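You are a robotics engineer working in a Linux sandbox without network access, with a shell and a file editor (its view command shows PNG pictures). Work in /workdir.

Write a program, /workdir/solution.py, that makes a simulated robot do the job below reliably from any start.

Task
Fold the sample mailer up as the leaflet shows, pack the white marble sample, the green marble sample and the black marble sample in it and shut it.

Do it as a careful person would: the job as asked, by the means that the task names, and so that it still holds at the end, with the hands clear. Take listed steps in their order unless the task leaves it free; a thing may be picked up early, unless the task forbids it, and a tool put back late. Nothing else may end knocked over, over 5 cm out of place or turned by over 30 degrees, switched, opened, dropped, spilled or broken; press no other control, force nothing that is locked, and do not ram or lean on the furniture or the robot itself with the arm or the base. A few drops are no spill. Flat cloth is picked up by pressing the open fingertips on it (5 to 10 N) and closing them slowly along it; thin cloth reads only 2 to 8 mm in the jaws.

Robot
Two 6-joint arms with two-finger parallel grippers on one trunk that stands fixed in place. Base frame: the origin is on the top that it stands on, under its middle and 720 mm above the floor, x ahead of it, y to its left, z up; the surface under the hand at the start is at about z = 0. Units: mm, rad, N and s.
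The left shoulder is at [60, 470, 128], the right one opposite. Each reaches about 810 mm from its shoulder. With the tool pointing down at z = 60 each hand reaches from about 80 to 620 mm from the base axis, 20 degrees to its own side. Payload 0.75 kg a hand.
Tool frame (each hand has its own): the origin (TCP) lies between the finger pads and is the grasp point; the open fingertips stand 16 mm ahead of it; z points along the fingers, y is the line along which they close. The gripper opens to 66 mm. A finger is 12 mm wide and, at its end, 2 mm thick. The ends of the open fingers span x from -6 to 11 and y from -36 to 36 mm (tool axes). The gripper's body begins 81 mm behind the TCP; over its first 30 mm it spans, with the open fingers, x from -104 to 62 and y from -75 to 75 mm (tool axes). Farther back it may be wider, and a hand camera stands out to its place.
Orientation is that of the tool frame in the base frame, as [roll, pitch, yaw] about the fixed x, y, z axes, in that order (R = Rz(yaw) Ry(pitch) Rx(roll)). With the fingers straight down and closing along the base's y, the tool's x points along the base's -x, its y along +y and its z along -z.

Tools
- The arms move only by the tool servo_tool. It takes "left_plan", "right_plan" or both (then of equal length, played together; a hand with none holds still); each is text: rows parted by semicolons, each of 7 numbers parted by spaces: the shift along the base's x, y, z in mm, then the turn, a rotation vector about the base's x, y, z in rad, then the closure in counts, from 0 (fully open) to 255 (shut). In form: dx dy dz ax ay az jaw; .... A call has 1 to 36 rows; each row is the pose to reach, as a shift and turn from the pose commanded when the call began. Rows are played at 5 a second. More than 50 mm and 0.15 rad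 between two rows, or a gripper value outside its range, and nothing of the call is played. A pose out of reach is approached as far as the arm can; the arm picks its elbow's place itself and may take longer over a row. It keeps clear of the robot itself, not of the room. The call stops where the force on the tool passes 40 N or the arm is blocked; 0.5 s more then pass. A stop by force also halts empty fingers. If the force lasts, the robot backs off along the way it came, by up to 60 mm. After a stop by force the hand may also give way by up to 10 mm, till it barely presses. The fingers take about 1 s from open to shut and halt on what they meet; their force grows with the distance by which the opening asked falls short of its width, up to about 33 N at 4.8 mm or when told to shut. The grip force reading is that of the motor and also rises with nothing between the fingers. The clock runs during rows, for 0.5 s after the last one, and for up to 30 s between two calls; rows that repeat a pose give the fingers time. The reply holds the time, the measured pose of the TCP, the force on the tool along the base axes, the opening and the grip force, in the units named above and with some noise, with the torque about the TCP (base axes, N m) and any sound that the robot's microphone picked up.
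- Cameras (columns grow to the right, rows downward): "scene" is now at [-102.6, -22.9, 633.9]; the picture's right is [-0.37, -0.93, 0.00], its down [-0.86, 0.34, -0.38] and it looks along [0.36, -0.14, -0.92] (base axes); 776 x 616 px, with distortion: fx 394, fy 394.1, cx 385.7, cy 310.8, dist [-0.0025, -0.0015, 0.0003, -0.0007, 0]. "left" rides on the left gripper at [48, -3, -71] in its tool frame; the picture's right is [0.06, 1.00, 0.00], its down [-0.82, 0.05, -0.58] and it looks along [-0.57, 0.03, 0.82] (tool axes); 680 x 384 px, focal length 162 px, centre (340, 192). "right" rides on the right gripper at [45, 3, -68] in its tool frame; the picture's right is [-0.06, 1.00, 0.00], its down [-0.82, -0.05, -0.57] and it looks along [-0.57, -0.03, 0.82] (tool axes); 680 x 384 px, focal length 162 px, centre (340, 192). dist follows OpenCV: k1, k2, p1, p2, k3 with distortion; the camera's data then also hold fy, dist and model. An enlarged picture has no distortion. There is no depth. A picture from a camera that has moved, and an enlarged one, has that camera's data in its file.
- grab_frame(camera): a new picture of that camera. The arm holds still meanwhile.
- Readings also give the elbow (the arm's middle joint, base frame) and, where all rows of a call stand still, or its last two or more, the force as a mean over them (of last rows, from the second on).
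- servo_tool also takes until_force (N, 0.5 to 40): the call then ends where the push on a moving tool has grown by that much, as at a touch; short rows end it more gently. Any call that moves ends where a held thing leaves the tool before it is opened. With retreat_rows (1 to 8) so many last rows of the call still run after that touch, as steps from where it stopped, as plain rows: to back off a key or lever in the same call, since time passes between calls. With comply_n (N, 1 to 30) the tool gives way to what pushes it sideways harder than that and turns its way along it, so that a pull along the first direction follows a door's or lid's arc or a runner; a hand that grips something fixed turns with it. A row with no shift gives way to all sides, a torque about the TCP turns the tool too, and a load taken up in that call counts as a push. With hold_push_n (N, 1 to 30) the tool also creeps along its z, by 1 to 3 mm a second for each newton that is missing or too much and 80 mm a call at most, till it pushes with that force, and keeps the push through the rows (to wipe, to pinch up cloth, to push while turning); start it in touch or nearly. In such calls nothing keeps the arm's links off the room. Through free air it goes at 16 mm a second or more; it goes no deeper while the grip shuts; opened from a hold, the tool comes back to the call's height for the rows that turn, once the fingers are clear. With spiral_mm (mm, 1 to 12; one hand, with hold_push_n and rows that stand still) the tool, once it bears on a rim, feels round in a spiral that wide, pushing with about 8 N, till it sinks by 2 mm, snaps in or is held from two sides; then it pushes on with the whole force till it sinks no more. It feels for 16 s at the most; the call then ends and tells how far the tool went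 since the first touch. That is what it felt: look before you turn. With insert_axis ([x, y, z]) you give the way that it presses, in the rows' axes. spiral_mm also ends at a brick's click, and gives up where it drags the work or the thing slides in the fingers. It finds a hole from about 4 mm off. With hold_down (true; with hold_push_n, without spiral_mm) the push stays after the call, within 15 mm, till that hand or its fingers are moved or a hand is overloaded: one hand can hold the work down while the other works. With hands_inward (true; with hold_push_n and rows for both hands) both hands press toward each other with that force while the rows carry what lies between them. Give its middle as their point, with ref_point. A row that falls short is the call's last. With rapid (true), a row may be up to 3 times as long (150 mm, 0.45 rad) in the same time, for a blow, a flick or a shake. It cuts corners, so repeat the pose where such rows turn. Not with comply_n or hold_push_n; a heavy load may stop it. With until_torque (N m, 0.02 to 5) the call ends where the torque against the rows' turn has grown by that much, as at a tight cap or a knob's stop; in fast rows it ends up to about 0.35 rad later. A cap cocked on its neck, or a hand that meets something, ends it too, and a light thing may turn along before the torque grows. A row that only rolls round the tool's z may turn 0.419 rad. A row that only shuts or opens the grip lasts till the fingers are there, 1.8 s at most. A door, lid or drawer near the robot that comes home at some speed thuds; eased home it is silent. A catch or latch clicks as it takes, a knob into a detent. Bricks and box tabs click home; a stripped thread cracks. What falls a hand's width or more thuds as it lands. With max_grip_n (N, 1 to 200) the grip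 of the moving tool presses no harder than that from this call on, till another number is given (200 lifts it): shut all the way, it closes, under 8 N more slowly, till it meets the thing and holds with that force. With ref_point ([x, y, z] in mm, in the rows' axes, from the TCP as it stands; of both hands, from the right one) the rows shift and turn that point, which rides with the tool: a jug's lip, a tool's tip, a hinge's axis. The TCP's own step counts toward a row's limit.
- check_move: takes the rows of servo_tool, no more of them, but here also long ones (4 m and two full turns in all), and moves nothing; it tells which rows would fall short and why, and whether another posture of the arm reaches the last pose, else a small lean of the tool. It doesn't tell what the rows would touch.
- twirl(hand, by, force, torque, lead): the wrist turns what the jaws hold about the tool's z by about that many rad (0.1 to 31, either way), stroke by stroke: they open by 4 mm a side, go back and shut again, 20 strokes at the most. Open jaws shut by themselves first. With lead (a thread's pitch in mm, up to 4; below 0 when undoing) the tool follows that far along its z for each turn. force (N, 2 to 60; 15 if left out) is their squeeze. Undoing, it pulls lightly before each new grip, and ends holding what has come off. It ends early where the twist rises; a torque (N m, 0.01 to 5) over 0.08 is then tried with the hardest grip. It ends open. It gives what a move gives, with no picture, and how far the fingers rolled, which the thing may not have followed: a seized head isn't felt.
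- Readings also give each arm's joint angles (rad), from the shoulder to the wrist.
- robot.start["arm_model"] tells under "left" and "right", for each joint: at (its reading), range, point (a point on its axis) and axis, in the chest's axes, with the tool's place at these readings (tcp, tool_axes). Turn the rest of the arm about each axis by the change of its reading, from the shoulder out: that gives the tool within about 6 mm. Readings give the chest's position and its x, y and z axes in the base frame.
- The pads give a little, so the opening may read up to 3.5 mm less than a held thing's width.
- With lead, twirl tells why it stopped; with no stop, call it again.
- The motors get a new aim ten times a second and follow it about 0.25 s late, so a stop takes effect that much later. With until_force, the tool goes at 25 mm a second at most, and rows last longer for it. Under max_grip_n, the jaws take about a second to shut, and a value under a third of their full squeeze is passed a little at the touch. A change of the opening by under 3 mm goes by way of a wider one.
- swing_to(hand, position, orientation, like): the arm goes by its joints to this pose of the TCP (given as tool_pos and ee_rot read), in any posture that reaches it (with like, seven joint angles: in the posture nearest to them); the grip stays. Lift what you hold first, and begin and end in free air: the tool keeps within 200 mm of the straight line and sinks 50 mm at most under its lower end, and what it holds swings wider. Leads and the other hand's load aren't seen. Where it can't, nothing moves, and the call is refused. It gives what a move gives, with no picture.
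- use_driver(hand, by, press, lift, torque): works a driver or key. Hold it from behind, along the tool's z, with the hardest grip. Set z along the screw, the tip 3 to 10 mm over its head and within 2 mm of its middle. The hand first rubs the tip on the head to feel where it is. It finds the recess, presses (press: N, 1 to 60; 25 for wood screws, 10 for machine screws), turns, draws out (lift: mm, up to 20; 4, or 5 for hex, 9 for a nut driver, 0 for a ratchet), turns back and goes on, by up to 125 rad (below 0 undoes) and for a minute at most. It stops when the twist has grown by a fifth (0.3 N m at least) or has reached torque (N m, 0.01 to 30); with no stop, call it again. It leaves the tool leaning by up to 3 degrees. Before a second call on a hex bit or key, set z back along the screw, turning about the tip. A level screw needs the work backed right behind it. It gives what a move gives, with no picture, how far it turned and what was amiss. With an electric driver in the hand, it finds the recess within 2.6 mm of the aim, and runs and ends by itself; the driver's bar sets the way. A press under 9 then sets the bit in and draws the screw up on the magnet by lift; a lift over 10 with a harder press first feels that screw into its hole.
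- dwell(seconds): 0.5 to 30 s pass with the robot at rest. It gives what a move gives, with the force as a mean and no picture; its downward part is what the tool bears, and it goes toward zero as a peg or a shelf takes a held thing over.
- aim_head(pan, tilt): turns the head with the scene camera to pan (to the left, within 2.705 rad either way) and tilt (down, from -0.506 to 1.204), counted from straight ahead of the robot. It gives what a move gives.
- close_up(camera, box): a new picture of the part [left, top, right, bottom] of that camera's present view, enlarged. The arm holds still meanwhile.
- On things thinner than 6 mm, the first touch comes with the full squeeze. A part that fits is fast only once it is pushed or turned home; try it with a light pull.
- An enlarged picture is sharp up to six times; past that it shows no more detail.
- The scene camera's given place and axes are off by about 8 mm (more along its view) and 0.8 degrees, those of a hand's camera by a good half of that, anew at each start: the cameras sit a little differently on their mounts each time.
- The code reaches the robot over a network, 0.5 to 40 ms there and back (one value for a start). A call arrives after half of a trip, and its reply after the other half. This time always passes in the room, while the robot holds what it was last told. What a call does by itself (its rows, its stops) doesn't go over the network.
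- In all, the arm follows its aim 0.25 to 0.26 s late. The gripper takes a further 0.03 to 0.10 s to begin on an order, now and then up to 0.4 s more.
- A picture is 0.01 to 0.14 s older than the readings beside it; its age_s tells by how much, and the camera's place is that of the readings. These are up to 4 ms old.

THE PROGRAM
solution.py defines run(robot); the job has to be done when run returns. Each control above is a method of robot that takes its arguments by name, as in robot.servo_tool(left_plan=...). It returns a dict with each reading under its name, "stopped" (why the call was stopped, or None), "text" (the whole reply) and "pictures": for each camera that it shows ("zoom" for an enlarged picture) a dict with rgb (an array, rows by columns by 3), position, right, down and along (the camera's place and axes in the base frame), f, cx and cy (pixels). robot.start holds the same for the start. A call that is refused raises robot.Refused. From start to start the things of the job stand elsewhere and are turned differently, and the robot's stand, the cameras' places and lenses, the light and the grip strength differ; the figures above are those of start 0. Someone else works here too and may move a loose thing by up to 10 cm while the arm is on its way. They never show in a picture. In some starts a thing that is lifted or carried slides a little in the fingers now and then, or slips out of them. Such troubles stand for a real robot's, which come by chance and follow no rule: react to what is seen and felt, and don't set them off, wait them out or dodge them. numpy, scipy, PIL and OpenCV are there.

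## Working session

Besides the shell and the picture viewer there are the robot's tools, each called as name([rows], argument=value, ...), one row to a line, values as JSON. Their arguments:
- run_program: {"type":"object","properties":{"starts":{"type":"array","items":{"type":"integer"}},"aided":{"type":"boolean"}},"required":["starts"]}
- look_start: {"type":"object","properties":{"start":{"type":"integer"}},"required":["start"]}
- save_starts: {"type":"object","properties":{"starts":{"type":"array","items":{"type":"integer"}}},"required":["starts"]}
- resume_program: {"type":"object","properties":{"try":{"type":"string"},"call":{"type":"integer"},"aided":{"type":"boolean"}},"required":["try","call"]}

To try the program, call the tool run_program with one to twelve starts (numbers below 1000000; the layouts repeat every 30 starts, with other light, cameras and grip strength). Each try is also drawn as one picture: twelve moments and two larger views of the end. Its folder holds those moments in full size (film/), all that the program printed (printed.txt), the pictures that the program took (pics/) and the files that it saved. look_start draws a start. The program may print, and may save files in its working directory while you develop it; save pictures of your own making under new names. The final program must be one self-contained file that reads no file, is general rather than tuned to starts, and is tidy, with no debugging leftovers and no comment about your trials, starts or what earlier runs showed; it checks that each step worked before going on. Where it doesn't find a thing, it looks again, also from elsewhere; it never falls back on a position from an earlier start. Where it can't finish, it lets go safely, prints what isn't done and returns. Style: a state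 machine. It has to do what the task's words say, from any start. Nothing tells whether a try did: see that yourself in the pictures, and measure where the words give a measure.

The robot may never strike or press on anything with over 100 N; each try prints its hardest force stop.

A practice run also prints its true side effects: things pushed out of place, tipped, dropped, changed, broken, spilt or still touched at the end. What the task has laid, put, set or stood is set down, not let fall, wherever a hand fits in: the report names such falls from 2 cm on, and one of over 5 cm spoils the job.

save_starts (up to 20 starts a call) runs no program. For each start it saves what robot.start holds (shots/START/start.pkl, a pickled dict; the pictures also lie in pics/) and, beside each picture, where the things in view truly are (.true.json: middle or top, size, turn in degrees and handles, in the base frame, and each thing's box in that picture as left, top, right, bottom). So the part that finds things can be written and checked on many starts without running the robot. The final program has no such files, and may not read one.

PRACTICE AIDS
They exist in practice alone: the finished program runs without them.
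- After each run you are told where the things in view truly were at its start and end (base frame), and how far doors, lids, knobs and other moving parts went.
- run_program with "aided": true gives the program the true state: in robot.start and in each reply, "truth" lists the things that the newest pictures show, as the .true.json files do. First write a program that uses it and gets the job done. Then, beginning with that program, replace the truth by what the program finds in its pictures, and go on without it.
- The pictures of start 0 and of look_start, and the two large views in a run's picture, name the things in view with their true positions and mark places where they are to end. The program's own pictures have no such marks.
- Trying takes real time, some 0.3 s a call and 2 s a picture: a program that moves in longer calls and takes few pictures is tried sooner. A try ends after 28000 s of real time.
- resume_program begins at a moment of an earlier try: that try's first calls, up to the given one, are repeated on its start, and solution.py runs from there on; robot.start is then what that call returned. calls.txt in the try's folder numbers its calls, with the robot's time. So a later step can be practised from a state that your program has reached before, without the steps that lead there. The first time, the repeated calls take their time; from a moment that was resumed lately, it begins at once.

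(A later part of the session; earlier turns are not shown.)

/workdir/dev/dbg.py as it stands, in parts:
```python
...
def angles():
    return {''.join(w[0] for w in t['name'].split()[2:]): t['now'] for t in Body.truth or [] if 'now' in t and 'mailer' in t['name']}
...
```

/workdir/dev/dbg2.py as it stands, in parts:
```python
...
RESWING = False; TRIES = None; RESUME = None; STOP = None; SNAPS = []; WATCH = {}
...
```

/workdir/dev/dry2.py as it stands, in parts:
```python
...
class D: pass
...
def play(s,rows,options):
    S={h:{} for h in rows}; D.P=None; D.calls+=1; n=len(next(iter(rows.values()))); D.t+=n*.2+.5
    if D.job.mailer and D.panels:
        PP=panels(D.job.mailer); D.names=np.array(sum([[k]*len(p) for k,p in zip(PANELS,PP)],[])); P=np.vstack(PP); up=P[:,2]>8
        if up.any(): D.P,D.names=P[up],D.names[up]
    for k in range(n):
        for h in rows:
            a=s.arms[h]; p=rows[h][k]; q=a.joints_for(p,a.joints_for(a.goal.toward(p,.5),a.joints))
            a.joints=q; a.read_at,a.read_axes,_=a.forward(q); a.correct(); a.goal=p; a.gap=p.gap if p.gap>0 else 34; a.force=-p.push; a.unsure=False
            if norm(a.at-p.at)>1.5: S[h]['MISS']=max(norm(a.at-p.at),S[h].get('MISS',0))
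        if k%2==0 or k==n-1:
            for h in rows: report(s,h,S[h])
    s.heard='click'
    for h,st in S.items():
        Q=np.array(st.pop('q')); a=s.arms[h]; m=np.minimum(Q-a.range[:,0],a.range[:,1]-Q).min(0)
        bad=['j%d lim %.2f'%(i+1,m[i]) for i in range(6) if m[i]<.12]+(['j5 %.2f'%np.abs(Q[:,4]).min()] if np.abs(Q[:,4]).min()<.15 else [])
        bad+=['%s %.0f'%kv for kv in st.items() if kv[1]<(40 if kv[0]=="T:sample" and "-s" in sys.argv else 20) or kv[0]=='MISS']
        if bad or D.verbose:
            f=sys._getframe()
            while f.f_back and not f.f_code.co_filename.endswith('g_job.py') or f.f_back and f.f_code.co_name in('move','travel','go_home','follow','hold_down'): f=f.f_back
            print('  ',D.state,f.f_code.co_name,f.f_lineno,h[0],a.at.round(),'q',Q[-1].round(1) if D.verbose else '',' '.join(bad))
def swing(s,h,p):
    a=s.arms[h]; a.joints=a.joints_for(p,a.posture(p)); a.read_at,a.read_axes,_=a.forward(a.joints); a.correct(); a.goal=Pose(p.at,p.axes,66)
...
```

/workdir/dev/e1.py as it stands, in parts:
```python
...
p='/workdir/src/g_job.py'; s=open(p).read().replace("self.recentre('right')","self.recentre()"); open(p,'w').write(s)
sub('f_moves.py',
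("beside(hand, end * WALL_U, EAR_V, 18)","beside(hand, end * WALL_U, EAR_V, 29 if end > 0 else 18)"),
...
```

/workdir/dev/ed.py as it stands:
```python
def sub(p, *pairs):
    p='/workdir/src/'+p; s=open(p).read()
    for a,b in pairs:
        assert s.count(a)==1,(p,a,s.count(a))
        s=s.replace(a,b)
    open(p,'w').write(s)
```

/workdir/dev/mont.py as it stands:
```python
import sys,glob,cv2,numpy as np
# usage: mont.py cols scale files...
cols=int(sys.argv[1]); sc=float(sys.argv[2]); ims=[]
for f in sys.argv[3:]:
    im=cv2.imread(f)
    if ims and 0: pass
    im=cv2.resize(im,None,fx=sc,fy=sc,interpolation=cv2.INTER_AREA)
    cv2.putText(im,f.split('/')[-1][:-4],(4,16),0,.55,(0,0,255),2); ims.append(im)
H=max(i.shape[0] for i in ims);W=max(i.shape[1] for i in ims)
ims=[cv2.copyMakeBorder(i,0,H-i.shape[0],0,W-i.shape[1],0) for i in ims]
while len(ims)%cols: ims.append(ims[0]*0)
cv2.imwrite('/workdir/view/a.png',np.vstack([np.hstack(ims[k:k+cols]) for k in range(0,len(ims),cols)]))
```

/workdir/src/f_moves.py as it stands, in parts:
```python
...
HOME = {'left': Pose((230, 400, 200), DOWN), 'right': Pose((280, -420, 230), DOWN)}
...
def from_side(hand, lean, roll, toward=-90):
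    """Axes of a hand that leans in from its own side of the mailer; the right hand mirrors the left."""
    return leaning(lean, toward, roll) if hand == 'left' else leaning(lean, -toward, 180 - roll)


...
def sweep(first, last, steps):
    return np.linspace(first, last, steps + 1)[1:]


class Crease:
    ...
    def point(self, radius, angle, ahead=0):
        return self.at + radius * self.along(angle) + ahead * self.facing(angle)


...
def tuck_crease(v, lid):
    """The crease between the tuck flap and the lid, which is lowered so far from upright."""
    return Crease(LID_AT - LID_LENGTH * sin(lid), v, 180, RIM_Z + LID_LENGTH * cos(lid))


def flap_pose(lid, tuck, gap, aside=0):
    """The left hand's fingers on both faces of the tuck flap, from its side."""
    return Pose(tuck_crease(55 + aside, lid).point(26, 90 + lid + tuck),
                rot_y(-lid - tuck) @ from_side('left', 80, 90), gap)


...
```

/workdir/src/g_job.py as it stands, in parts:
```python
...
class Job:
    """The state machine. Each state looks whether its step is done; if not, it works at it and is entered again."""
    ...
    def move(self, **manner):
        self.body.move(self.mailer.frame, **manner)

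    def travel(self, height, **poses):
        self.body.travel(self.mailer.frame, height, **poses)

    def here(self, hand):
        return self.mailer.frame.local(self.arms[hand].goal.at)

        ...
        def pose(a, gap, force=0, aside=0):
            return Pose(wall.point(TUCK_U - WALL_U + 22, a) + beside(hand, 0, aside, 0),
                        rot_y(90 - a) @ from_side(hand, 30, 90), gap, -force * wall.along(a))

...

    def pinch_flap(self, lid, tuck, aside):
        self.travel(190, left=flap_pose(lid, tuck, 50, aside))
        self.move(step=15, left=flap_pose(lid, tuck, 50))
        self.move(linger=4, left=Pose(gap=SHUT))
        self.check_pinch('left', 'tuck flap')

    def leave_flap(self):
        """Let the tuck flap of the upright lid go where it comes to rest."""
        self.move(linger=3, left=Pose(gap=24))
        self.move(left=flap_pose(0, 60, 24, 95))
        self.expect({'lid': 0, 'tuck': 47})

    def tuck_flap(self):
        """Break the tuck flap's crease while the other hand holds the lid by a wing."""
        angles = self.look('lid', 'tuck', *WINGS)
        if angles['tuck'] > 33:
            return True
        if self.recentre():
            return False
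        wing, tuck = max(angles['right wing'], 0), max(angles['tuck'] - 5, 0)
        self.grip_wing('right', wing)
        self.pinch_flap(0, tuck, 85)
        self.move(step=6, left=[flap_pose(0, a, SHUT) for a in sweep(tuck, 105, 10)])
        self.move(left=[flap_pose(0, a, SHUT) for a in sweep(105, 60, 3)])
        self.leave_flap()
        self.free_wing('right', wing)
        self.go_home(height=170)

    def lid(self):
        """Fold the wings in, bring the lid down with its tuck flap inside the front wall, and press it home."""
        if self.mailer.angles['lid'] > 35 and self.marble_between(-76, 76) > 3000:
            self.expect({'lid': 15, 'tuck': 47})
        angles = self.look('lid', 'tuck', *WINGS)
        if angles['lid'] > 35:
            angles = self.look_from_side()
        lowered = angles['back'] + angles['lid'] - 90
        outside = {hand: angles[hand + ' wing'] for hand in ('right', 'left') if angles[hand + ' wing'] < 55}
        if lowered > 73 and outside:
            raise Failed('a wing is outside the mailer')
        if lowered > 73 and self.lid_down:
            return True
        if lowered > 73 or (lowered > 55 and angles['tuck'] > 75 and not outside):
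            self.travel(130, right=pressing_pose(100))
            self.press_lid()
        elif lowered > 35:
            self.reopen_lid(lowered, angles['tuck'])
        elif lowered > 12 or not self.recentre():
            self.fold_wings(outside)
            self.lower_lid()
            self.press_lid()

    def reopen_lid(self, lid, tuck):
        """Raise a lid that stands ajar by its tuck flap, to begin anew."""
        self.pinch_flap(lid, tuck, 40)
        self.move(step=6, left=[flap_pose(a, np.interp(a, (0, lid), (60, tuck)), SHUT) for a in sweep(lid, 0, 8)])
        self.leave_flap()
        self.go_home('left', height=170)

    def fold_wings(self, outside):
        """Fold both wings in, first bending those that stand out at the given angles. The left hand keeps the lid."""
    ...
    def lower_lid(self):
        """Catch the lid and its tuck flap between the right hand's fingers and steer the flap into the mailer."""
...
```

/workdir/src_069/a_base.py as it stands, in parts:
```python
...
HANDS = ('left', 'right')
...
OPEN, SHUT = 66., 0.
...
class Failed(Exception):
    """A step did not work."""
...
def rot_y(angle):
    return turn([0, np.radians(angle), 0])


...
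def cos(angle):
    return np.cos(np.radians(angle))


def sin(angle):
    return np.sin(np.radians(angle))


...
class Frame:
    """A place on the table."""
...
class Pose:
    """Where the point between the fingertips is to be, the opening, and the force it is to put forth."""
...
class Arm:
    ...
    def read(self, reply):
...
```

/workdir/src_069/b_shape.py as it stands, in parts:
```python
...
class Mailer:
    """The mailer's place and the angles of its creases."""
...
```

```bash
cd /workdir/dev && cat > /tmp/t1.py <<'EOF'
import sys
sys.argv=['x','-v']
src=open('/workdir/dev/dry2.py').read().split("for n in [int(a)")[0]
exec(src)
for (x,y),lid,tuck in (((230,-5),55,50),((200,-20),60,55),((280,10),40,47),((200,20),70,60)):
    D.st=pickle.load(open('/workdir/shots/5/start.pkl','rb')); D.leaf=None; D.calls=D.t=0; D.held=None; D.things=[]; D.S={}
    class R: start=D.st; Refused=KeyError
    j=D.job=Job(R); D.state='x'; D.verbose=False
    j.mailer=Mailer(Frame(x,y,0)); 
    for h in HANDS: j.body.swing(h,HOME[h])
    print('==',x,y,lid,tuck); D.verbose=x==230
    j.reopen_lid(lid,tuck)
    j.fold_wings({}); D.verbose=x==230; j.marble_between=lambda *a:0; j.room=1; j.lower_lid()
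print(j.arms['left'].range)
EOF
python3 /tmp/t1.py | cut -c1-170
```

```text
== 230 -5 55 50
   x pinch_flap 624 l [174.  90. 116.] q [ 1.1  0.3  2.7  2.9  1.5 -1.8] 
   x pinch_flap 625 l [174.  50. 116.] q [ 1.2  0.3  2.6  2.9  1.4 -1.8] j4 lim 0.11
   x pinch_flap 626 l [174.  50. 116.] q [ 1.2  0.3  2.6  2.9  1.4 -1.8] j4 lim 0.11
   x reopen_lid 677 l [266.  50. 182.] q [ 0.9  0.   2.4  2.4  0.9 -0.6] j4 lim 0.12
   x leave_flap 631 l [266.  50. 182.] q [ 0.9  0.   2.4  2.4  0.9 -0.6] 
   x leave_flap 632 l [266. 145. 182.] q [ 0.6 -0.1  2.6  2.1  1.1 -0.5] 
   x reopen_lid 679 l [230. 400. 200.] q [ 0.4 -0.6  2.1  0.   1.6  0.4] 
   x fold_wing_flat 699 r [ 407. -140.  135.] q [0.3 0.7 1.5 1.4 1.7 2.5] 
   x fold_wing_flat 699 r [ 407. -140.   68.] q [0.3 0.9 1.5 1.4 1.7 2.3] table 5
   x fold_wing_flat 700 r [407. -50.  68.] q [0.5 0.9 1.3 1.5 1.6 2.5] table 5
   x fold_wing_flat 701 r [355. -50.  89.] q [0.5 0.6 1.7 1.4 1.3 1.9] table 7
   x fold_wing_flat 701 r [303. -50. 110.] q [0.7 0.2 2.  1.5 0.8 1.4] 
   x fold_wing_flat 701 r [283. -50. 118.] q [0.8 0.1 2.2 1.6 0.6 1.1] 
   x fold_wing_flat 699 l [280. 130. 118.] q [ 0.6 -0.   2.4  1.5  0.8  1. ] 
   x fold_wing_flat 700 l [280.  40. 118.] q [0.8 0.1 2.1 1.6 0.6 1.1] 
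   x fold_wing_flat 701 l [283.  40. 118.] q [0.8 0.1 2.1 1.6 0.6 1.1] 
   x free_lid 706 r [278. -71. 118.] q [0.8 0.1 2.2 1.6 0.7 1. ] 
   x free_lid 707 r [ 278. -140.  118.] q [ 0.6 -0.1  2.4  1.5  0.8  1. ] 
   x lower_lid 718 r [286. -29. 215.] q [ 0.9  0.3  1.2  0.5  1.4 -0.3] 
   x lower_lid 718 r [287. -13. 201.] q [ 0.9  0.4  1.1  0.4  1.5 -0.6] 
   x lower_lid 719 r [272. -13. 158.] q [ 1.   0.4  1.3  0.4  1.3 -0.6] 
   x free_lid 706 l [278.  61. 118.] q [0.8 0.1 2.2 1.6 0.7 1.1] 
   x free_lid 707 l [278. 130. 118.] q [ 0.6 -0.   2.4  1.5  0.8  1. ] 
   x lower_lid 721 l [230. 400. 200.] q [ 0.4 -0.6  2.1  0.   1.6  0.4] 
   x lower 715 r [212. -13. 105.] q [ 1.3  0.2  1.8 -0.2  0.8 -0.2] 
   x lower 715 r [203. -13.  70.] q [ 1.4  0.2  1.9 -0.7  0.7  0.2] 
   x lower_lid 727 r [191. -13.  78.] q [ 1.2  0.2  1.7  0.2  0.8 -0.4] 
== 200 -20 60 55
   x pinch_flap 624 l [141.  75. 103.] q  j4 lim 0.00
   x pinch_flap 625 l [141.  35. 103.] q  j4 lim -0.04
   x pinch_flap 626 l [141.  35. 103.] q  j4 lim -0.04
   x reopen_lid 677 l [236.  35. 182.] q  j4 lim -0.03
   x fold_wing_flat 699 r [ 377. -155.   69.] q  table 5
   x fold_wing_flat 700 r [377. -65.  69.] q  table 5
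   x fold_wing_flat 701 r [325. -65.  89.] q  table 7
== 280 10 40 47
   x fold_wing_flat 699 r [ 457. -125.   68.] q  table 6
   x fold_wing_flat 700 r [457. -35.  68.] q  j2 lim 0.10 table 6
   x fold_wing_flat 701 r [405. -35.  89.] q  j2 lim 0.12 table 7
== 200 20 70 60
   x pinch_flap 624 l [136. 115. 153.] q  j4 lim 0.10
   x pinch_flap 624 l [136. 115.  80.] q  j4 lim 0.10 table 2
   x pinch_flap 625 l [136.  75.  80.] q  j4 lim 0.03 table 2
   x pinch_flap 626 l [136.  75.  80.] q  j4 lim 0.03 table 2
   x reopen_lid 677 l [218.  75. 177.] q  j4 lim 0.03 table 6
   x fold_wing_flat 699 r [ 377. -115.   68.] q  table 5
   x fold_wing_flat 700 r [377. -25.  69.] q  table 5
   x fold_wing_flat 701 r [325. -25.  89.] q  table 7
   x lower 715 r [173.  12.  70.] q  pole 20
[[-3.1  3.1]
 [-1.8  1.2]
 [ 0.   3.1]
 [-3.1  3.1]
 [-1.8  2.2]
 [-3.1  3.1]]
```

```bash
cd /workdir/dev && cat > /tmp/e3.py <<'EOF'
from ed import sub
sub('f_moves.py',
('''def flap_pose(lid, tuck, gap, aside=0):
    """The left hand's fingers on both faces of the tuck flap, from its side."""
    return Pose(tuck_crease(55 + aside, lid).point(26, 90 + lid + tuck),
                rot_y(-lid - tuck) @ from_side('left', 80, 90), gap)
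''','''def flap_pose(lid, tuck, lean):
    """The left hand's fingers on both faces of the tuck flap, from its side."""
    return Pose(tuck_crease(55, lid).point(26, 90 + lid + tuck), rot_y(-lid - tuck) @ from_side('left', lean, 90))
'''))
sub('g_job.py',
('''    def pinch_flap(self, lid, tuck, aside):
        self.travel(190, left=flap_pose(lid, tuck, 50, aside))
        self.move(step=15, left=flap_pose(lid, tuck, 50))
''','''    def pinch_flap(self, pose, aside):
        self.travel(190, left=Pose(pose.at + (0, aside, 0), pose.axes, 50))
        self.move(step=15, left=pose)
'''),
('''left=flap_pose(0, 60, 24, 95))''','''left=Pose(self.here('left') + (0, 95, 0)))'''),
('''        self.pinch_flap(0, tuck, 85)
        self.move(step=6, left=[flap_pose(0, a, SHUT) for a in sweep(tuck, 105, 10)])
        self.move(left=[flap_pose(0, a, SHUT) for a in sweep(105, 60, 3)])
''','''        self.pinch_flap(flap_pose(0, tuck, 80), 85)
        self.move(step=6, left=[flap_pose(0, a, 80) for a in sweep(tuck, 105, 10)])
        self.move(left=[flap_pose(0, a, 80) for a in sweep(105, 60, 3)])
'''),
('''        self.pinch_flap(lid, tuck, 40)
        self.move(step=6, left=[flap_pose(a, np.interp(a, (0, lid), (60, tuck)), SHUT) for a in sweep(lid, 0, 8)])
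''','''        self.pinch_flap(flap_pose(lid, tuck, 100), 40)
        self.move(step=6, left=[flap_pose(a, np.interp(a, (0, lid), (60, tuck)), 100) for a in sweep(lid, 0, 8)])
'''),
('''        if lowered > 73 and outside:
            raise Failed('a wing is outside the mailer')
        if lowered > 73 and self.lid_down:
            return True
        if lowered > 73 or (lowered > 55 and angles['tuck'] > 75 and not outside):
''','''        if lowered > 63 and outside:
            raise Failed('a wing is outside the mailer')
        if lowered > 73 and self.lid_down:
            return True
        if lowered > (55 if angles['tuck'] > 75 else 63) and not outside:
'''))
EOF
PYTHONPATH=. python3 /tmp/e3.py; sed -i 's/((200,20),70,60))/((200,20),63,55),((180,-30),55,50))/; s/j.mailer=Mailer(Frame(x,y,0)); /j.mailer=Mailer(Frame(x,y,0)); j.expect({"back":90})/' /tmp/t1.py; python3 /tmp/t1.py | cut -c1-170 | grep -v "fold_wing\|free_lid"
```

```text
== 230 -5 55 50
   x pinch_flap 624 l [174.  90. 116.] q [ 0.8  0.2  2.6  2.2  1.3 -1.6] 
   x pinch_flap 625 l [174.  50. 116.] q [ 0.9  0.3  2.5  2.3  1.2 -1.5] 
   x pinch_flap 626 l [174.  50. 116.] q [ 0.9  0.3  2.5  2.3  1.2 -1.5] 
   x reopen_lid 677 l [266.  50. 182.] q [ 0.7  0.3  2.2  2.1  1.3 -0.5] 
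   x leave_flap 631 l [266.  50. 182.] q [ 0.7  0.3  2.2  2.1  1.3 -0.5] 
   x leave_flap 632 l [266. 145. 182.] q [ 0.4  0.1  2.4  1.9  1.5 -0.5] 
   x reopen_lid 679 l [230. 400. 200.] q [ 0.4 -0.6  2.1  0.   1.6  0.4] 
   x lower_lid 718 r [286. -29. 215.] q [ 0.9  0.3  1.2  0.5  1.4 -0.3] 
   x lower_lid 718 r [287. -13. 201.] q [ 0.9  0.4  1.1  0.4  1.5 -0.6] 
   x lower_lid 719 r [272. -13. 158.] q [ 1.   0.4  1.3  0.4  1.3 -0.6] 
   x lower_lid 721 l [230. 400. 200.] q [ 0.4 -0.6  2.1  0.   1.6  0.4] 
   x lower 715 r [212. -13. 105.] q [ 1.3  0.2  1.8 -0.2  0.8 -0.2] 
   x lower 715 r [203. -13.  70.] q [ 1.4  0.2  1.9 -0.7  0.7  0.2] 
   x lower_lid 727 r [191. -13.  78.] q [ 1.2  0.2  1.7  0.2  0.8 -0.4] 
== 200 -20 60 55
== 280 10 40 47
== 200 20 63 55
   x lower 715 r [173.  12.  70.] q  pole 20
== 180 -30 55 50
[[-3.1  3.1]
 [-1.8  1.2]
 [ 0.   3.1]
 [-3.1  3.1]
 [-1.8  2.2]
 [-3.1  3.1]]
```

```bash
cd /workdir && cat > dev/r1.py <<'EOF'
RESUME = ('069_start155', 773); RESWING = True; TRIES = 3
WATCH = {k: (['zoom', 'right'], 'l tf bw llw rlw') for k in ('follow', 'press_lid', 'pinch_flap', 'reopen_lid', 'leave_flap', 'fold_wing_flat')}
EOF
./mk dbg2.py r1.py
```

```text
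(no output)
```

resume_program(try="071_start155", call=773, aided=true)

```text
start 155: the program ran to its end; ended at 1621 s after 143 calls; force stops 0; side effects: none; picture: runs/073_start155/film.png
truly, at the start (base frame, mm): sample mailer middle [175.0, -325.0, 2.0], turned -102.0 degrees; marble sample middle [102.0, 48.0, 8.0], turned -111.0 degrees; sample mailer inside top [179.0, -325.0, 3.0], turned -102.0 degrees; marble sample middle [265.0, -75.0, 8.0], turned -72.0 degrees; marble sample middle [292.0, 95.0, 8.0], turned -152.0 degrees; tumbler barrel middle [415.0, 425.0, 50.0], turned -90.0 degrees; sample mailer right lid wing middle [321.0, -457.0, 2.0], turned to 0.0 degrees (shut 90.0, open 0.0); sample mailer lid middle [341.0, -361.0, 2.0], turned to -0.0 degrees (shut 90.0, open 0.0); sample mailer tuck flap middle [419.0, -378.0, 2.0], turned to -0.0 degrees (shut 90.0, open 0.0); sample mailer right back ear middle [234.0, -450.0, 2.0], turned to 0.0 degrees (shut 90.0, open 0.0); thumb nut middle [395.0, 315.0, 8.0], turned 90.0 degrees; sample mailer back wall middle [259.0, -343.0, 2.0], turned to -0.0 degrees (shut 90.0, open 0.0); barrel lid middle [295.0, 315.0, 13.0], turned -90.0 degrees; tumbler frame middle [365.0, 663.0, 48.0], turned -90.0 degrees; sample mailer left lid wing middle [362.0, -265.0, 2.0], turned to 0.0 degrees (shut 90.0, open 0.0); sample mailer right outer wall middle [150.0, -439.0, 2.0], turned to -0.0 degrees (shut 90.0, open 0.0)
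truly, at the end (base frame, mm): sample mailer middle [267.0, 27.0, 2.0], turned -82.0 degrees; sample mailer inside top [271.0, 28.0, 3.0], turned -82.0 degrees; marble sample middle [268.0, 72.0, 11.0], turned -174.0 degrees; marble sample middle [271.0, 27.0, 11.0], turned -173.0 degrees; barrel lid middle [295.0, 315.0, 13.0], turned -90.0 degrees; tumbler barrel middle [415.0, 425.0, 50.0], turned -90.0 degrees; thumb nut middle [395.0, 315.0, 8.0], turned 90.0 degrees; bearing block middle [240.0, 585.0, 14.0], turned -93.0 degrees; bearing block middle [240.0, 645.0, 14.0], turned -80.0 degrees; sample mailer left wall top middle [255.0, 111.0, 60.0], turned to 80.2 degrees (shut 90.0, open 0.0); sample mailer left lid wing middle [254.0, 99.0, 75.0], turned to 101.5 degrees (shut 90.0, open 0.0); sample mailer left outer wall middle [254.0, 115.0, 31.0], turned to 89.6 degrees (shut 90.0, open 0.0); sample mailer left inner wall middle [255.0, 108.0, 32.0], turned to 99.0 degrees (shut 90.0, open 0.0); leaflet middle [554.0, -250.0, 133.0], turned -89.0 degrees; bearing block middle [240.0, 705.0, 14.0], turned -98.0 degrees; tumbler frame middle [365.0, 663.0, 48.0], turned -90.0 degrees
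truly, parts that move: sample mailer right lid wing turns from 90 (shut) to 0 (open) degrees: 0 at the start, 0 to 168.3 on the way, 100 at the end; sample mailer lid turns from 90 (shut) to 0 (open) degrees: -0 at the start, -0 to 86.9 on the way, 53.4 at the end; sample mailer tuck flap turns from 90 (shut) to 0 (open) degrees: -0 at the start, -0 to 91.1 on the way, 51.2 at the end; sample mailer right back ear turns from 90 (shut) to 0 (open) degrees: 0 at the start, 0 to 0 on the way, 0 at the end; sample mailer back wall turns from 90 (shut) to 0 (open) degrees: -0 at the start, -0 to 91.3 on the way, 91.3 at the end; sample mailer left lid wing turns from 90 (shut) to 0 (open) degrees: 0 at the start, 0 to 171.7 on the way, 101.5 at the end; sample mailer right outer wall turns from 90 (shut) to 0 (open) degrees: -0 at the start, -0 to 89.6 on the way, 89.6 at the end; sample mailer left wall top turns from 90 (shut) to 0 (open) degrees: 80.2 at the start, 80.2 to 80.2 on the way, 80.2 at the end
Not done: shutting the lid (it did not take).
```

```bash
cd /workdir && cat runs/073_start155/log.txt | cut -c1-190; grep -n "pinch_flap\|reopen\|leave_flap" runs/073_start155/trace.txt | grep "|" | cut -c1-150 | head -12
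```

```text
#775 t1406 STATE lid cpu 0
#776 t1406   grey 0
#777 t1406   look (210.6 17.1 4.4) bare 0 l=62 t=0 lw=86 rw=118
#777 t1406      true (209.0 15.0 4.0) liw=99 llw=100 low=90 lwt=80
#779 t1412   look (211.0 14.7 4.2) bare 4 l=56 t=49
#779 t1412      true (209.0 15.0 4.0) bw=91 fw=91 l=54 liw=99 llw=100 low=90 lwt=80 rlw=96 rwt=81 tf=51
#786 t1425    w pinch_flap 1796 l=54 tf=51 bw=91 llw=104 rlw=96 | l F[-0.  3.  1.] g49.7
#789 t1426    w pinch_flap 1797 l=56 tf=48 bw=91 llw=100 rlw=96 | l F[-1.  3.  1.] g1.9
#792 t1432    w reopen_lid 1848 l=1 tf=58 bw=91 llw=100 rlw=96 | l F[-3. -0.  2.] g1.9
#795 t1433    w leave_flap 1802 l=4 tf=58 bw=91 llw=103 rlw=96 | l F[-2.  2.  1.] g23.7
#798 t1434    w leave_flap 1803 l=20 tf=56 bw=91 llw=100 rlw=96 | l F[ 1. -1. -2.] g24.0
#799 t1439 STATE lid cpu 2
#800 t1439   look (215.0 18.0 4.2) bare 0 l=22 t=53 lw=97 rw=116
#800 t1439      true (212.0 15.0 4.0) liw=99 llw=100 low=90 lwt=80
#804 t1447    w fold_wing_flat 1871 l=18 tf=56 bw=91 llw=100 rlw=145 | r F[-2. -2.  0.] g39.9
#807 t1452    w fold_wing_flat 1872 l=3 tf=56 bw=91 llw=100 rlw=168 | r F[-2. -2.  0.] g11.9
#811 t1459    w fold_wing_flat 1871 l=2 tf=56 bw=91 llw=150 rlw=168 | l F[-2.  2.  1.] g40.1
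#814 t1461    w fold_wing_flat 1872 l=3 tf=56 bw=91 llw=168 rlw=168 | l F[-2.  3. -1.] g11.8
#822 t1477    w follow 1883 l=8 tf=87 bw=91 llw=172 rlw=100 | r F[2. 2. 3.] g43.0
#828 t1490    w follow 1883 l=56 tf=86 bw=91 llw=101 rlw=100 | r F[-0.  2.  1.] g45.1
#829 t1490   grey 0
#830 t1490   look (226.6 20.0 3.9) bare 0 lw=93 rw=97
#830 t1490      true (223.0 18.0 3.0) bw=91 fw=91 l=56 liw=99 llw=101 low=90 lwt=80 riw=98 rlw=100 rwt=81 tf=86
#833 t1493    w follow 1883 l=76 tf=84 bw=91 llw=101 rlw=100 | r F[-1. -0.  4.] g44.3
#837 t1496    w press_lid 1903 l=81 tf=64 bw=91 llw=101 rlw=100 | r F[ 2. -4. 18.] g66.2
#841 t1507    w press_lid 1906 l=72 tf=64 bw=91 llw=101 rlw=100 | r F[ 2. -0. -0.] g66.2
#844 t1508    w press_lid 1907 l=48 tf=64 bw=91 llw=101 rlw=100 | r F[1. 3. 0.] g66.2
#845 t1512 STATE lid cpu 5
#846 t1512   grey 0
#847 t1512   look (234.0 21.8 6.4) bare 0 l=66 t=88 lw=81 rw=111
#847 t1512      true (233.0 19.0 6.0) liw=99 llw=101 low=90 lwt=80
#849 t1518   look (235.2 19.6 5.9) bare 52 l=50 t=62
#849 t1518      true (233.0 19.0 6.0) bw=91 fw=91 l=48 liw=99 llw=101 low=90 lwt=80 rlw=100 tf=64
#857 t1532    w pinch_flap 1796 l=49 tf=64 bw=91 llw=122 rlw=100 | l F[-2.  2.  1.] g50.3
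#860 t1533    w pinch_flap 1797 l=49 tf=62 bw=91 llw=101 rlw=100 | l F[-1.  2.  1.] g1.9
#863 t1539    w reopen_lid 1848 l=1 tf=58 bw=91 llw=101 rlw=100 | l F[-3.  2.  3.] g1.9
#866 t1540    w leave_flap 1802 l=7 tf=58 bw=91 llw=112 rlw=100 | l F[-0.  1.  5.] g23.3
#869 t1541    w leave_flap 1803 l=20 tf=57 bw=91 llw=102 rlw=100 | l F[ 1. -1. -1.] g23.9
#870 t1546 STATE lid cpu 7
#871 t1546   look (239.7 23.8 5.5) bare 0 l=22 t=67 lw=95 rw=113
#871 t1546      true (236.0 21.0 5.0) liw=99 llw=102 low=90 lwt=80
#875 t1554    w fold_wing_flat 1871 l=19 tf=57 bw=91 llw=101 rlw=145 | r F[-2. -2.  0.] g39.7
#878 t1559    w fold_wing_flat 1872 l=3 tf=57 bw=91 llw=101 rlw=168 | r F[-3. -2.  1.] g11.8
#882 t1567    w fold_wing_flat 1871 l=2 tf=57 bw=91 llw=149 rlw=168 | l F[-2.  3.  0.] g39.6
#885 t1569    w fold_wing_flat 1872 l=2 tf=57 bw=91 llw=167 rlw=168 | l F[-1.  1.  0.] g12.0
#893 t1584    w follow 1883 l=5 tf=91 bw=91 llw=171 rlw=101 | r F[3. 3. 4.] g42.4
#899 t1597    w follow 1883 l=54 tf=89 bw=91 llw=102 rlw=101 | r F[2. 1. 1.] g44.6
#900 t1597   grey 0
#901 t1597   look (251.9 26.4 6.4) bare 2 lw=97 rw=96
#901 t1597      true (249.0 24.0 6.0) bw=91 fw=91 l=54 liw=99 llw=102 low=90 lwt=80 riw=98 rlw=101 row=90 rwt=81 tf=89
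#904 t1601    w follow 1883 l=76 tf=81 bw=91 llw=102 rlw=101 | r F[1. 0. 3.] g45.1
#908 t1605    w press_lid 1903 l=86 tf=46 bw=91 llw=102 rlw=100 | r F[-1. -4. 15.] g66.0
#912 t1615    w press_lid 1906 l=74 tf=51 bw=91 llw=102 rlw=100 | r F[ 0. -1. -2.] g66.1
#915 t1616    w press_lid 1907 l=53 tf=51 bw=91 llw=102 rlw=100 | r F[1. 2. 0.] g66.1
#916 t1621 END cpu 9
#916 t1621      true (267.0 27.0 8.0) liw=99 llw=102 low=90 lwt=80
#916 t1621 [('(281.0 -19.0 11.0)', 11.0, 0, (np.float64(7.0), np.float64(-48.0))), ('(268.0 72.0 -174.0)', 11.0, 0, (np.float64(7.0), np.float64(44.0))), ('(271.0 27.0 -173.0)', 11.0, 0, (np
6:#781 t1422 pinch_flap:1795<reopen_lid:1847<lid:1839 | l [-56.9  95.  114.5] e[ 0.5 -0.9  2.4] F[ 1. -1.  1.] g49.7
7:#782 t1423 pinch_flap:1795<reopen_lid:1847<lid:1839 | l [-56.9  95.  114.5] e[ 0.8 -0.9  1. ] F[ 1. -1.  1.] g49.7
8:#783 t1424 pinch_flap:1795<reopen_lid:1847<lid:1839 | l [-56.9  95.  114.5] e[ 0.1 -0.9 -0.7] F[ 2. -0.  0.] g49.7
9:#784 t1425 pinch_flap:1796<reopen_lid:1847<lid:1839 | l [-56.9  55.  114.5] e[-0.7  0.9  0.3] F[-0.  3.  1.] g49.7
12:#787 t1426 pinch_flap:1797<reopen_lid:1847<lid:1839 | l [-56.9  55.  114.5] e[-2.2 -0.2 -0.7] F[-1.  3.  1.] g1.9
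15:#790 t1432 reopen_lid:1848<lid:1839 | l [ 36.5  55.  182.1] e[-4.2 -0.9  0.8] F[-3. -0.  2.] g1.9
18:#793 t1433 leave_flap:1802<reopen_lid:1849<lid:1839 | l [ 36.5  55.  182.1] e[-0.3 -0.6  5. ] F[-2.  2.  1.] g23.7
21:#796 t1434 leave_flap:1803<reopen_lid:1849<lid:1839 | l [ 36.5 150.  182.1] e[ 1.6 -2.2  0.3] F[ 1. -1. -2.] g24.0
24:#799 t1439 reopen_lid:1850<lid:1839 | l [ 48.9 380.2 200. ] e[0.6 0.2 0.4] F[0. 1. 1.] g24.0
75:#851 t1528 pinch_flap:1795<reopen_lid:1847<lid:1839 | l [-49.   95.  120.5] e[ 1.1 -1.   1.8] F[ 1. -1.  1.] g50.6
76:#852 t1529 pinch_flap:1795<reopen_lid:1847<lid:1839 | l [-49.   95.  120.5] e[ 1.  -0.8  0.7] F[ 1. -1.  2.] g50.6
77:#853 t1530 pinch_flap:1795<reopen_lid:1847<lid:1839 | l [-49.   95.  120.5] e[ 1.4 -0.8 -0.3] F[ 3. -1. -3.] g50.6
```

```bash
cd /workdir/dev && cat > /tmp/e4.py <<'EOF'
from ed import sub
sub('g_job.py',
('''        """Raise a lid that stands ajar by its tuck flap, to begin anew."""
''','''        """Raise a lid that stands ajar by its tuck flap, and bend it back so far that it stays upright."""
'''),
('''        self.move(step=6, left=[flap_pose(a, np.interp(a, (0, lid), (60, tuck)), 100) for a in sweep(lid, 0, 8)])
''','''        self.move(step=6, left=[flap_pose(a, np.interp(a, (0, lid), (60, tuck)), 100)
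                                for a in (*sweep(lid, -38, 12), *sweep(-38, 0, 5))])
'''))
EOF
PYTHONPATH=. python3 /tmp/e4.py; python3 /tmp/t1.py | cut -c1-170 | grep -v "fold_wing\|free_lid\|lower"; cd ..; sed -i 's/TRIES = 3/TRIES = 2/' dev/r1.py; ./mk dbg2.py r1.py
```

```text
== 230 -5 55 50
   x pinch_flap 624 l [174.  90. 116.] q [ 0.8  0.2  2.6  2.2  1.3 -1.6] 
   x pinch_flap 625 l [174.  50. 116.] q [ 0.9  0.3  2.5  2.3  1.2 -1.5] 
   x pinch_flap 626 l [174.  50. 116.] q [ 0.9  0.3  2.5  2.3  1.2 -1.5] 
   x reopen_lid 677 l [304.  50. 183.] q [ 0.7  0.3  2.1  2.1  1.4 -0.2] 
   x reopen_lid 677 l [266.  50. 182.] q [ 0.7  0.3  2.2  2.1  1.3 -0.5] 
   x leave_flap 631 l [266.  50. 182.] q [ 0.7  0.3  2.2  2.1  1.3 -0.5] 
   x leave_flap 632 l [266. 145. 182.] q [ 0.4  0.1  2.4  1.9  1.5 -0.5] 
   x reopen_lid 680 l [230. 400. 200.] q [ 0.4 -0.6  2.1  0.   1.6  0.4] 
== 200 -20 60 55
== 280 10 40 47
== 200 20 63 55
== 180 -30 55 50
[[-3.1  3.1]
 [-1.8  1.2]
 [ 0.   3.1]
 [-3.1  3.1]
 [-1.8  2.2]
 [-3.1  3.1]]
```

resume_program(try="071_start155", call=773, aided=true)

```text
start 155: the program ran to its end; ended at 1555 s after 95 calls; force stops 0; side effects: none; picture: runs/074_start155/film.png
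truly, at the start (base frame, mm): sample mailer middle [175.0, -325.0, 2.0], turned -102.0 degrees; marble sample middle [102.0, 48.0, 8.0], turned -111.0 degrees; sample mailer inside top [179.0, -325.0, 3.0], turned -102.0 degrees; marble sample middle [265.0, -75.0, 8.0], turned -72.0 degrees; marble sample middle [292.0, 95.0, 8.0], turned -152.0 degrees; tumbler barrel middle [415.0, 425.0, 50.0], turned -90.0 degrees; sample mailer right lid wing middle [321.0, -457.0, 2.0], turned to 0.0 degrees (shut 90.0, open 0.0); sample mailer lid middle [341.0, -361.0, 2.0], turned to -0.0 degrees (shut 90.0, open 0.0); sample mailer tuck flap middle [419.0, -378.0, 2.0], turned to -0.0 degrees (shut 90.0, open 0.0); sample mailer right back ear middle [234.0, -450.0, 2.0], turned to 0.0 degrees (shut 90.0, open 0.0); thumb nut middle [395.0, 315.0, 8.0], turned 90.0 degrees; sample mailer back wall middle [259.0, -343.0, 2.0], turned to -0.0 degrees (shut 90.0, open 0.0); barrel lid middle [295.0, 315.0, 13.0], turned -90.0 degrees; tumbler frame middle [365.0, 663.0, 48.0], turned -90.0 degrees; sample mailer left lid wing middle [362.0, -265.0, 2.0], turned to 0.0 degrees (shut 90.0, open 0.0); sample mailer right outer wall middle [150.0, -439.0, 2.0], turned to -0.0 degrees (shut 90.0, open 0.0)
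truly, at the end (base frame, mm): sample mailer middle [209.0, 17.0, 2.0], turned -86.0 degrees; sample mailer inside top [213.0, 17.0, 3.0], turned -86.0 degrees; barrel lid middle [295.0, 315.0, 13.0], turned -90.0 degrees; tumbler barrel middle [415.0, 425.0, 50.0], turned -90.0 degrees; thumb nut middle [395.0, 315.0, 8.0], turned 90.0 degrees; bearing block middle [240.0, 585.0, 14.0], turned -93.0 degrees; bearing block middle [240.0, 645.0, 14.0], turned -80.0 degrees; sample mailer left wall top middle [204.0, 102.0, 60.0], turned to 80.2 degrees (shut 90.0, open 0.0); sample mailer left outer wall middle [203.0, 105.0, 31.0], turned to 89.6 degrees (shut 90.0, open 0.0); sample mailer left inner wall middle [204.0, 98.0, 32.0], turned to 99.0 degrees (shut 90.0, open 0.0); sample mailer left lid wing middle [202.0, 90.0, 45.0], turned to 100.8 degrees (shut 90.0, open 0.0); sample mailer left front ear middle [171.0, 100.0, 30.0], turned to 89.5 degrees (shut 90.0, open 0.0); leaflet middle [554.0, -250.0, 133.0], turned -89.0 degrees; bearing block middle [240.0, 705.0, 14.0], turned -98.0 degrees; tumbler frame middle [365.0, 663.0, 48.0], turned -90.0 degrees; sample mailer right wall top middle [214.0, -68.0, 60.0], turned to 81.2 degrees (shut 90.0, open 0.0)
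truly, parts that move: sample mailer right lid wing turns from 90 (shut) to 0 (open) degrees: 0 at the start, 0 to 167.9 on the way, 108.9 at the end; sample mailer lid turns from 90 (shut) to 0 (open) degrees: -0 at the start, -16.6 to 83.2 on the way, 82.8 at the end; sample mailer tuck flap turns from 90 (shut) to 0 (open) degrees: -0 at the start, -0 to 109.1 on the way, 95.4 at the end; sample mailer right back ear turns from 90 (shut) to 0 (open) degrees: 0 at the start, 0 to 0 on the way, 0 at the end; sample mailer back wall turns from 90 (shut) to 0 (open) degrees: -0 at the start, -0 to 91.3 on the way, 91.2 at the end; sample mailer left lid wing turns from 90 (shut) to 0 (open) degrees: 0 at the start, 0 to 170.5 on the way, 100.8 at the end; sample mailer right outer wall turns from 90 (shut) to 0 (open) degrees: -0 at the start, -0 to 89.6 on the way, 89.6 at the end; sample mailer left wall top turns from 90 (shut) to 0 (open) degrees: 80.2 at the start, 80.2 to 80.2 on the way, 80.2 at the end
Not done: shutting the lid (it did not take).
```

```bash
cd /workdir && cat runs/074_start155/log.txt | cut -c1-190; grep -n "reopen\|press_lid\|follow" runs/074_start155/trace.txt | grep "|" | cut -c1-170 | tail -22; python3 dev/mont.py 3 0.6 $(ls runs/074_start155/pics/*.png | sort -t/ -k4 -n | tail -12 | head -12 | awk 'NR==1||NR==2||NR==3||NR==4||NR>=11')
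```

```text
#775 t1406 STATE lid cpu 0
#776 t1406   grey 0
#777 t1406   look (210.6 17.1 4.4) bare 0 l=62 t=0 lw=86 rw=118
#777 t1406      true (209.0 15.0 4.0) liw=99 llw=100 low=90 lwt=80
#779 t1412   look (211.0 14.8 4.2) bare 4 l=56 t=49
#779 t1412      true (209.0 15.0 4.0) bw=91 fw=91 l=54 liw=99 llw=100 low=90 lwt=80 rlw=96 rwt=81 tf=51
#787 t1425    w pinch_flap 1796 l=54 tf=51 bw=91 llw=106 rlw=96 | l F[-1.  2.  1.] g49.8
#790 t1427    w pinch_flap 1797 l=55 tf=48 bw=91 llw=100 rlw=96 | l F[ 0. -1. -1.] g2.0
#794 t1438    w reopen_lid 1848 l=-2 tf=61 bw=91 llw=100 rlw=96 | l F[ 1. -3. -2.] g2.0
#797 t1440    w leave_flap 1802 l=-0 tf=61 bw=91 llw=103 rlw=96 | l F[ 2. -1.  1.] g23.8
#800 t1441    w leave_flap 1803 l=-0 tf=61 bw=91 llw=101 rlw=96 | l F[ 2. -1. -2.] g23.6
#801 t1446 STATE lid cpu 2
#802 t1446   look (213.4 17.6 4.7) bare 0 l=2 t=87 lw=99 rw=96
#802 t1446      true (210.0 15.0 4.0) liw=99 llw=101 low=90 lwt=80
#807 t1455    w fold_wing_flat 1872 l=-6 tf=61 bw=91 llw=100 rlw=142 | r F[-3. -4.  1.] g40.0
#810 t1457    w fold_wing_flat 1873 l=-2 tf=61 bw=91 llw=100 rlw=168 | r F[-2. -2. -0.] g11.0
#814 t1465    w fold_wing_flat 1872 l=-3 tf=61 bw=91 llw=147 rlw=168 | l F[-2.  3.  0.] g40.5
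#817 t1467    w fold_wing_flat 1873 l=-4 tf=61 bw=91 llw=166 rlw=168 | l F[-3.  3.  0.] g12.1
#827 t1484    w follow 1884 l=-2 tf=95 bw=91 llw=170 rlw=100 | r F[2. 3. 4.] g42.9
#833 t1497    w follow 1884 l=45 tf=107 bw=91 llw=101 rlw=100 | r F[0. 4. 2.] g48.2
#834 t1497   grey 0
#835 t1497   look (214.5 18.3 4.6) bare 11 lw=96 rw=93
#835 t1497      true (211.0 16.0 4.0) bw=91 fw=91 l=45 liw=99 llw=101 low=90 lwt=80 riw=98 rlw=100 row=90 rwt=81 tf=107
#838 t1501    w follow 1884 l=72 tf=109 bw=91 llw=101 rlw=100 | r F[-1.  0.  3.] g46.0
#842 t1504    w press_lid 1904 l=81 tf=97 bw=91 llw=101 rlw=100 | r F[ 1. -6. 20.] g66.1
#846 t1514    w press_lid 1907 l=81 tf=97 bw=91 llw=101 rlw=103 | r F[ 1.  0. -2.] g66.1
#849 t1516    w press_lid 1908 l=81 tf=97 bw=91 llw=101 rlw=103 | r F[1. 3. 1.] g66.1
#850 t1520 STATE lid cpu 5
#851 t1520   grey 1834
#852 t1520   look (209.7 16.5 4.5) bare 0 l=92 t=85 lw=100 rw=92
#852 t1520      true (208.0 14.0 4.0) l=81 lfe=90 liw=99 llw=101 low=90 lwt=80 rwt=81
#854 t1526   look (210.1 14.8 3.7) bare 0 l=82 t=84
#854 t1526      true (208.0 14.0 4.0) bw=91 fw=88 l=81 lfe=90 liw=99 llw=101 low=90 lwt=80 rfe=90 riw=98 rlw=103 rwt=81 tf=97
#860 t1539    w press_lid 1904 l=82 tf=96 bw=91 llw=101 rlw=104 | r F[-2. -7. 18.] g65.4
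#864 t1549    w press_lid 1907 l=83 tf=95 bw=91 llw=101 rlw=109 | r F[-1.  1. -2.] g66.1
#867 t1551    w press_lid 1908 l=83 tf=95 bw=91 llw=101 rlw=109 | r F[1. 2. 1.] g66.1
#868 t1555 END cpu 7
#868 t1555      true (209.0 17.0 4.0) lfe=90 liw=99 llw=101 low=90 lwt=80 rwt=81
#868 t1555 [('(221.0 -26.0 6.0)', 11.0, 0, (np.float64(9.0), np.float64(-44.0)))]
6:#781 t1422 pinch_flap:1795<reopen_lid:1847<lid:1839 | l [-56.9  95.  114.5] e[ 0.7 -1.2  2.1] F[ 1. -1.  1.] g49.9
7:#782 t1423 pinch_flap:1795<reopen_lid:1847<lid:1839 | l [-56.9  95.  114.5] e[ 0.5 -1.1  0.9] F[ 1. -1.  1.] g49.9
8:#783 t1423 pinch_flap:1795<reopen_lid:1847<lid:1839 | l [-56.9  95.  114.5] e[ 0.3 -1.1  0.8] F[1. 0. 2.] g49.9
9:#784 t1424 pinch_flap:1795<reopen_lid:1847<lid:1839 | l [-56.9  95.  114.5] e[-1.8  0.6 -1.6] F[ 0. -1. -0.] g49.9
10:#785 t1425 pinch_flap:1796<reopen_lid:1847<lid:1839 | l [-56.9  55.  114.5] e[-0.7 -0.2 -0.7] F[-1.  2.  1.] g49.8
13:#788 t1427 pinch_flap:1797<reopen_lid:1847<lid:1839 | l [-56.9  55.  114.5] e[-1.7 -0.6 -0.1] F[ 0. -1. -1.] g2.0
16:#791 t1433 reopen_lid:1848<lid:1839 | l [ 73.6  55.  183. ] e[-3.5 -1.1  1.4] F[-3.  1.  4.] g2.0
17:#792 t1438 reopen_lid:1848<lid:1839 | l [ 36.5  55.  182.1] e[ 1.3 -0.4  0.9] F[ 1. -3. -2.] g2.0
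20:#795 t1440 leave_flap:1802<reopen_lid:1850<lid:1839 | l [ 36.5  55.  182.1] e[-1.3 -0.   2.4] F[ 2. -1.  1.] g23.8
23:#798 t1441 leave_flap:1803<reopen_lid:1850<lid:1839 | l [ 36.5 150.  182.1] e[ 0.1 -1.4 -0.1] F[ 2. -1. -2.] g23.6
26:#801 t1446 reopen_lid:1851<lid:1839 | l [ 48.9 380.2 200. ] e[0.4 0.  0.1] F[ 1. -0.  1.] g23.6
50:#825 t1484 follow:1884<lower_lid:1891<lid:1842 | r [ 41.9  -8.  158.5] e[-0.2 -1.1  6. ] F[2. 3. 4.] g42.9
56:#831 t1497 follow:1884<lower_lid:1894<lid:1842 | r [-17.8  -8.  105. ] e[-4.6  2.4  5.5] F[0. 4. 2.] g48.2
61:#836 t1501 follow:1884<lower_lid:1896<lid:1842 | r [-26.5  -8.   70.3] e[-4.5  2.2  0.9] F[-1.  0.  3.] g46.0
65:#840 t1504 press_lid:1904<lid:1843 | r [-53.  -8.  62.] e[12.  -1.5  8.7] F[ 1. -6. 20.] g66.1
68:#844 t1514 press_lid:1907<lid:1843 | r [-53.  -8.  85.] e[-0.2 -0.3  1.2] F[ 1.  0. -2.] g66.1
71:#847 t1516 press_lid:1908<lid:1843 | r [-53. -60. 150.] e[-2.3  1.5  0.8] F[1. 3. 1.] g66.1
74:#850 t1520 press_lid:1910<lid:1843 | r [  30.8 -441.6  230. ] e[-1.9 -0.9  0.1] F[-2.  0. -2.] g66.1
82:#858 t1539 press_lid:1904<lid:1837 | r [-53.  -8.  62.] e[-0.2  1.  10.2] F[-2. -7. 18.] g65.4
85:#862 t1549 press_lid:1907<lid:1837 | r [-53.  -8.  85.] e[-0.4 -1.3  1.3] F[-1.  1. -2.] g66.1
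88:#865 t1551 press_lid:1908<lid:1837 | r [-53. -60. 150.] e[-2.5  0.2  1.2] F[1. 2. 1.] g66.1
91:#868 t1555 press_lid:1910<lid:1837 | r [  36.  -440.7  230. ] e[-1.  -0.   0.5] F[-2.  0. -1.] g66.1
```

View /workdir/view/a.png

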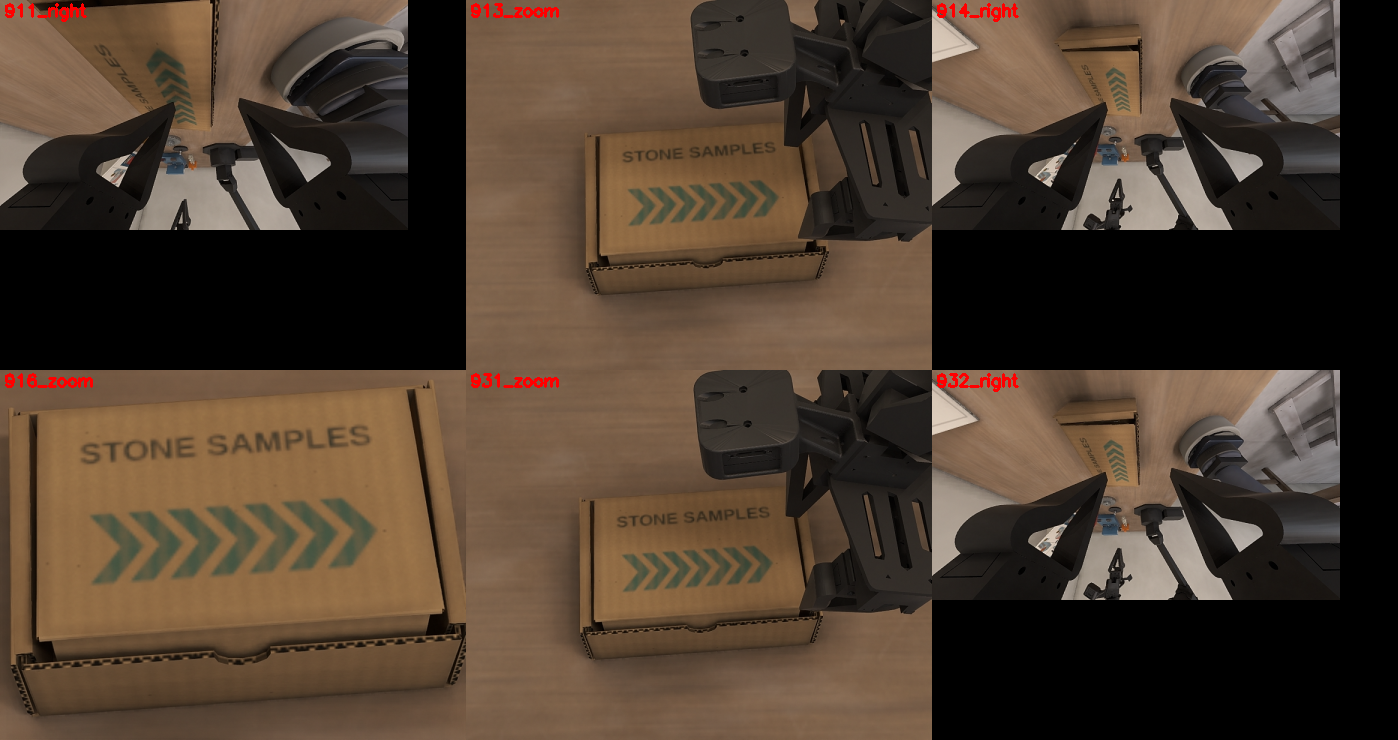

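```bash
cd /workdir && ls runs/066_start130/pics | tail -8; cat > /tmp/m1.py <<'EOF'
import glob,json,numpy as np,sys
for d in sorted(sum([glob.glob('/workdir/runs/%s_start*'%a) for a in sys.argv[1:]],[])):
    best=None
    for f in sorted(glob.glob(d+'/pics/*.true.json'),key=lambda f:int(f.split('/')[-1].split('_')[0])):
        T=json.load(open(f)); T=T if isinstance(T,list) else T['things']
        M=[t for t in T if t['name']=='sample mailer']; S=[t for t in T if t['name']=='marble sample' and t['centre'][2]>10 and t['centre'][2]<13]
        if M and len(S)==3: best=f,M[0],S
    if not best: print(d,'none'); continue
    f,M,S=best; a=np.radians(M['yaw']+90); R=np.array([[np.cos(a),np.sin(a)],[-np.sin(a),np.cos(a)]]); out=[]
    for s in S:
        p=R@(np.array(s['centre'][:2])-M['centre'][:2]); y=(s['yaw']-M['yaw']-90+90)%180-90; e=17.5*np.cos(np.radians(y))+35*abs(np.sin(np.radians(y)))
        out.append((p[1],p[0],y,e))
    out.sort(); print(d.split('/')[-1],f.split('/')[-1][:8],'edges %.1f %.1f'%(out[0][0]-out[0][3],out[2][0]+out[2][3]),' '.join('(%.0f %.0f %.0f)'%(o[1],o[0],o[2]) for o in out))
EOF
python3 /tmp/m1.py 065 066 072 074
```

```text
753_left.json
753_left.png
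754_right.json
754_right.png
759_zoom.json
759_zoom.png
762_left.json
762_left.png
/workdir/runs/065_start120 none
/workdir/runs/065_start121 none
/workdir/runs/065_start122 none
/workdir/runs/065_start123 none
/workdir/runs/065_start124 none
/workdir/runs/065_start128 none
/workdir/runs/065_start131 none
/workdir/runs/065_start133 none
/workdir/runs/065_start134 none
/workdir/runs/065_start135 none
/workdir/runs/065_start136 none
/workdir/runs/065_start137 none
/workdir/runs/066_start130 none
/workdir/runs/066_start132 none
/workdir/runs/066_start136 none
/workdir/runs/066_start140 none
/workdir/runs/066_start141 none
/workdir/runs/066_start142 none
/workdir/runs/066_start143 none
/workdir/runs/066_start144 none
/workdir/runs/066_start145 none
/workdir/runs/066_start146 none
/workdir/runs/066_start147 none
/workdir/runs/066_start149 none
/workdir/runs/072_start155 none
/workdir/runs/074_start155 none
```

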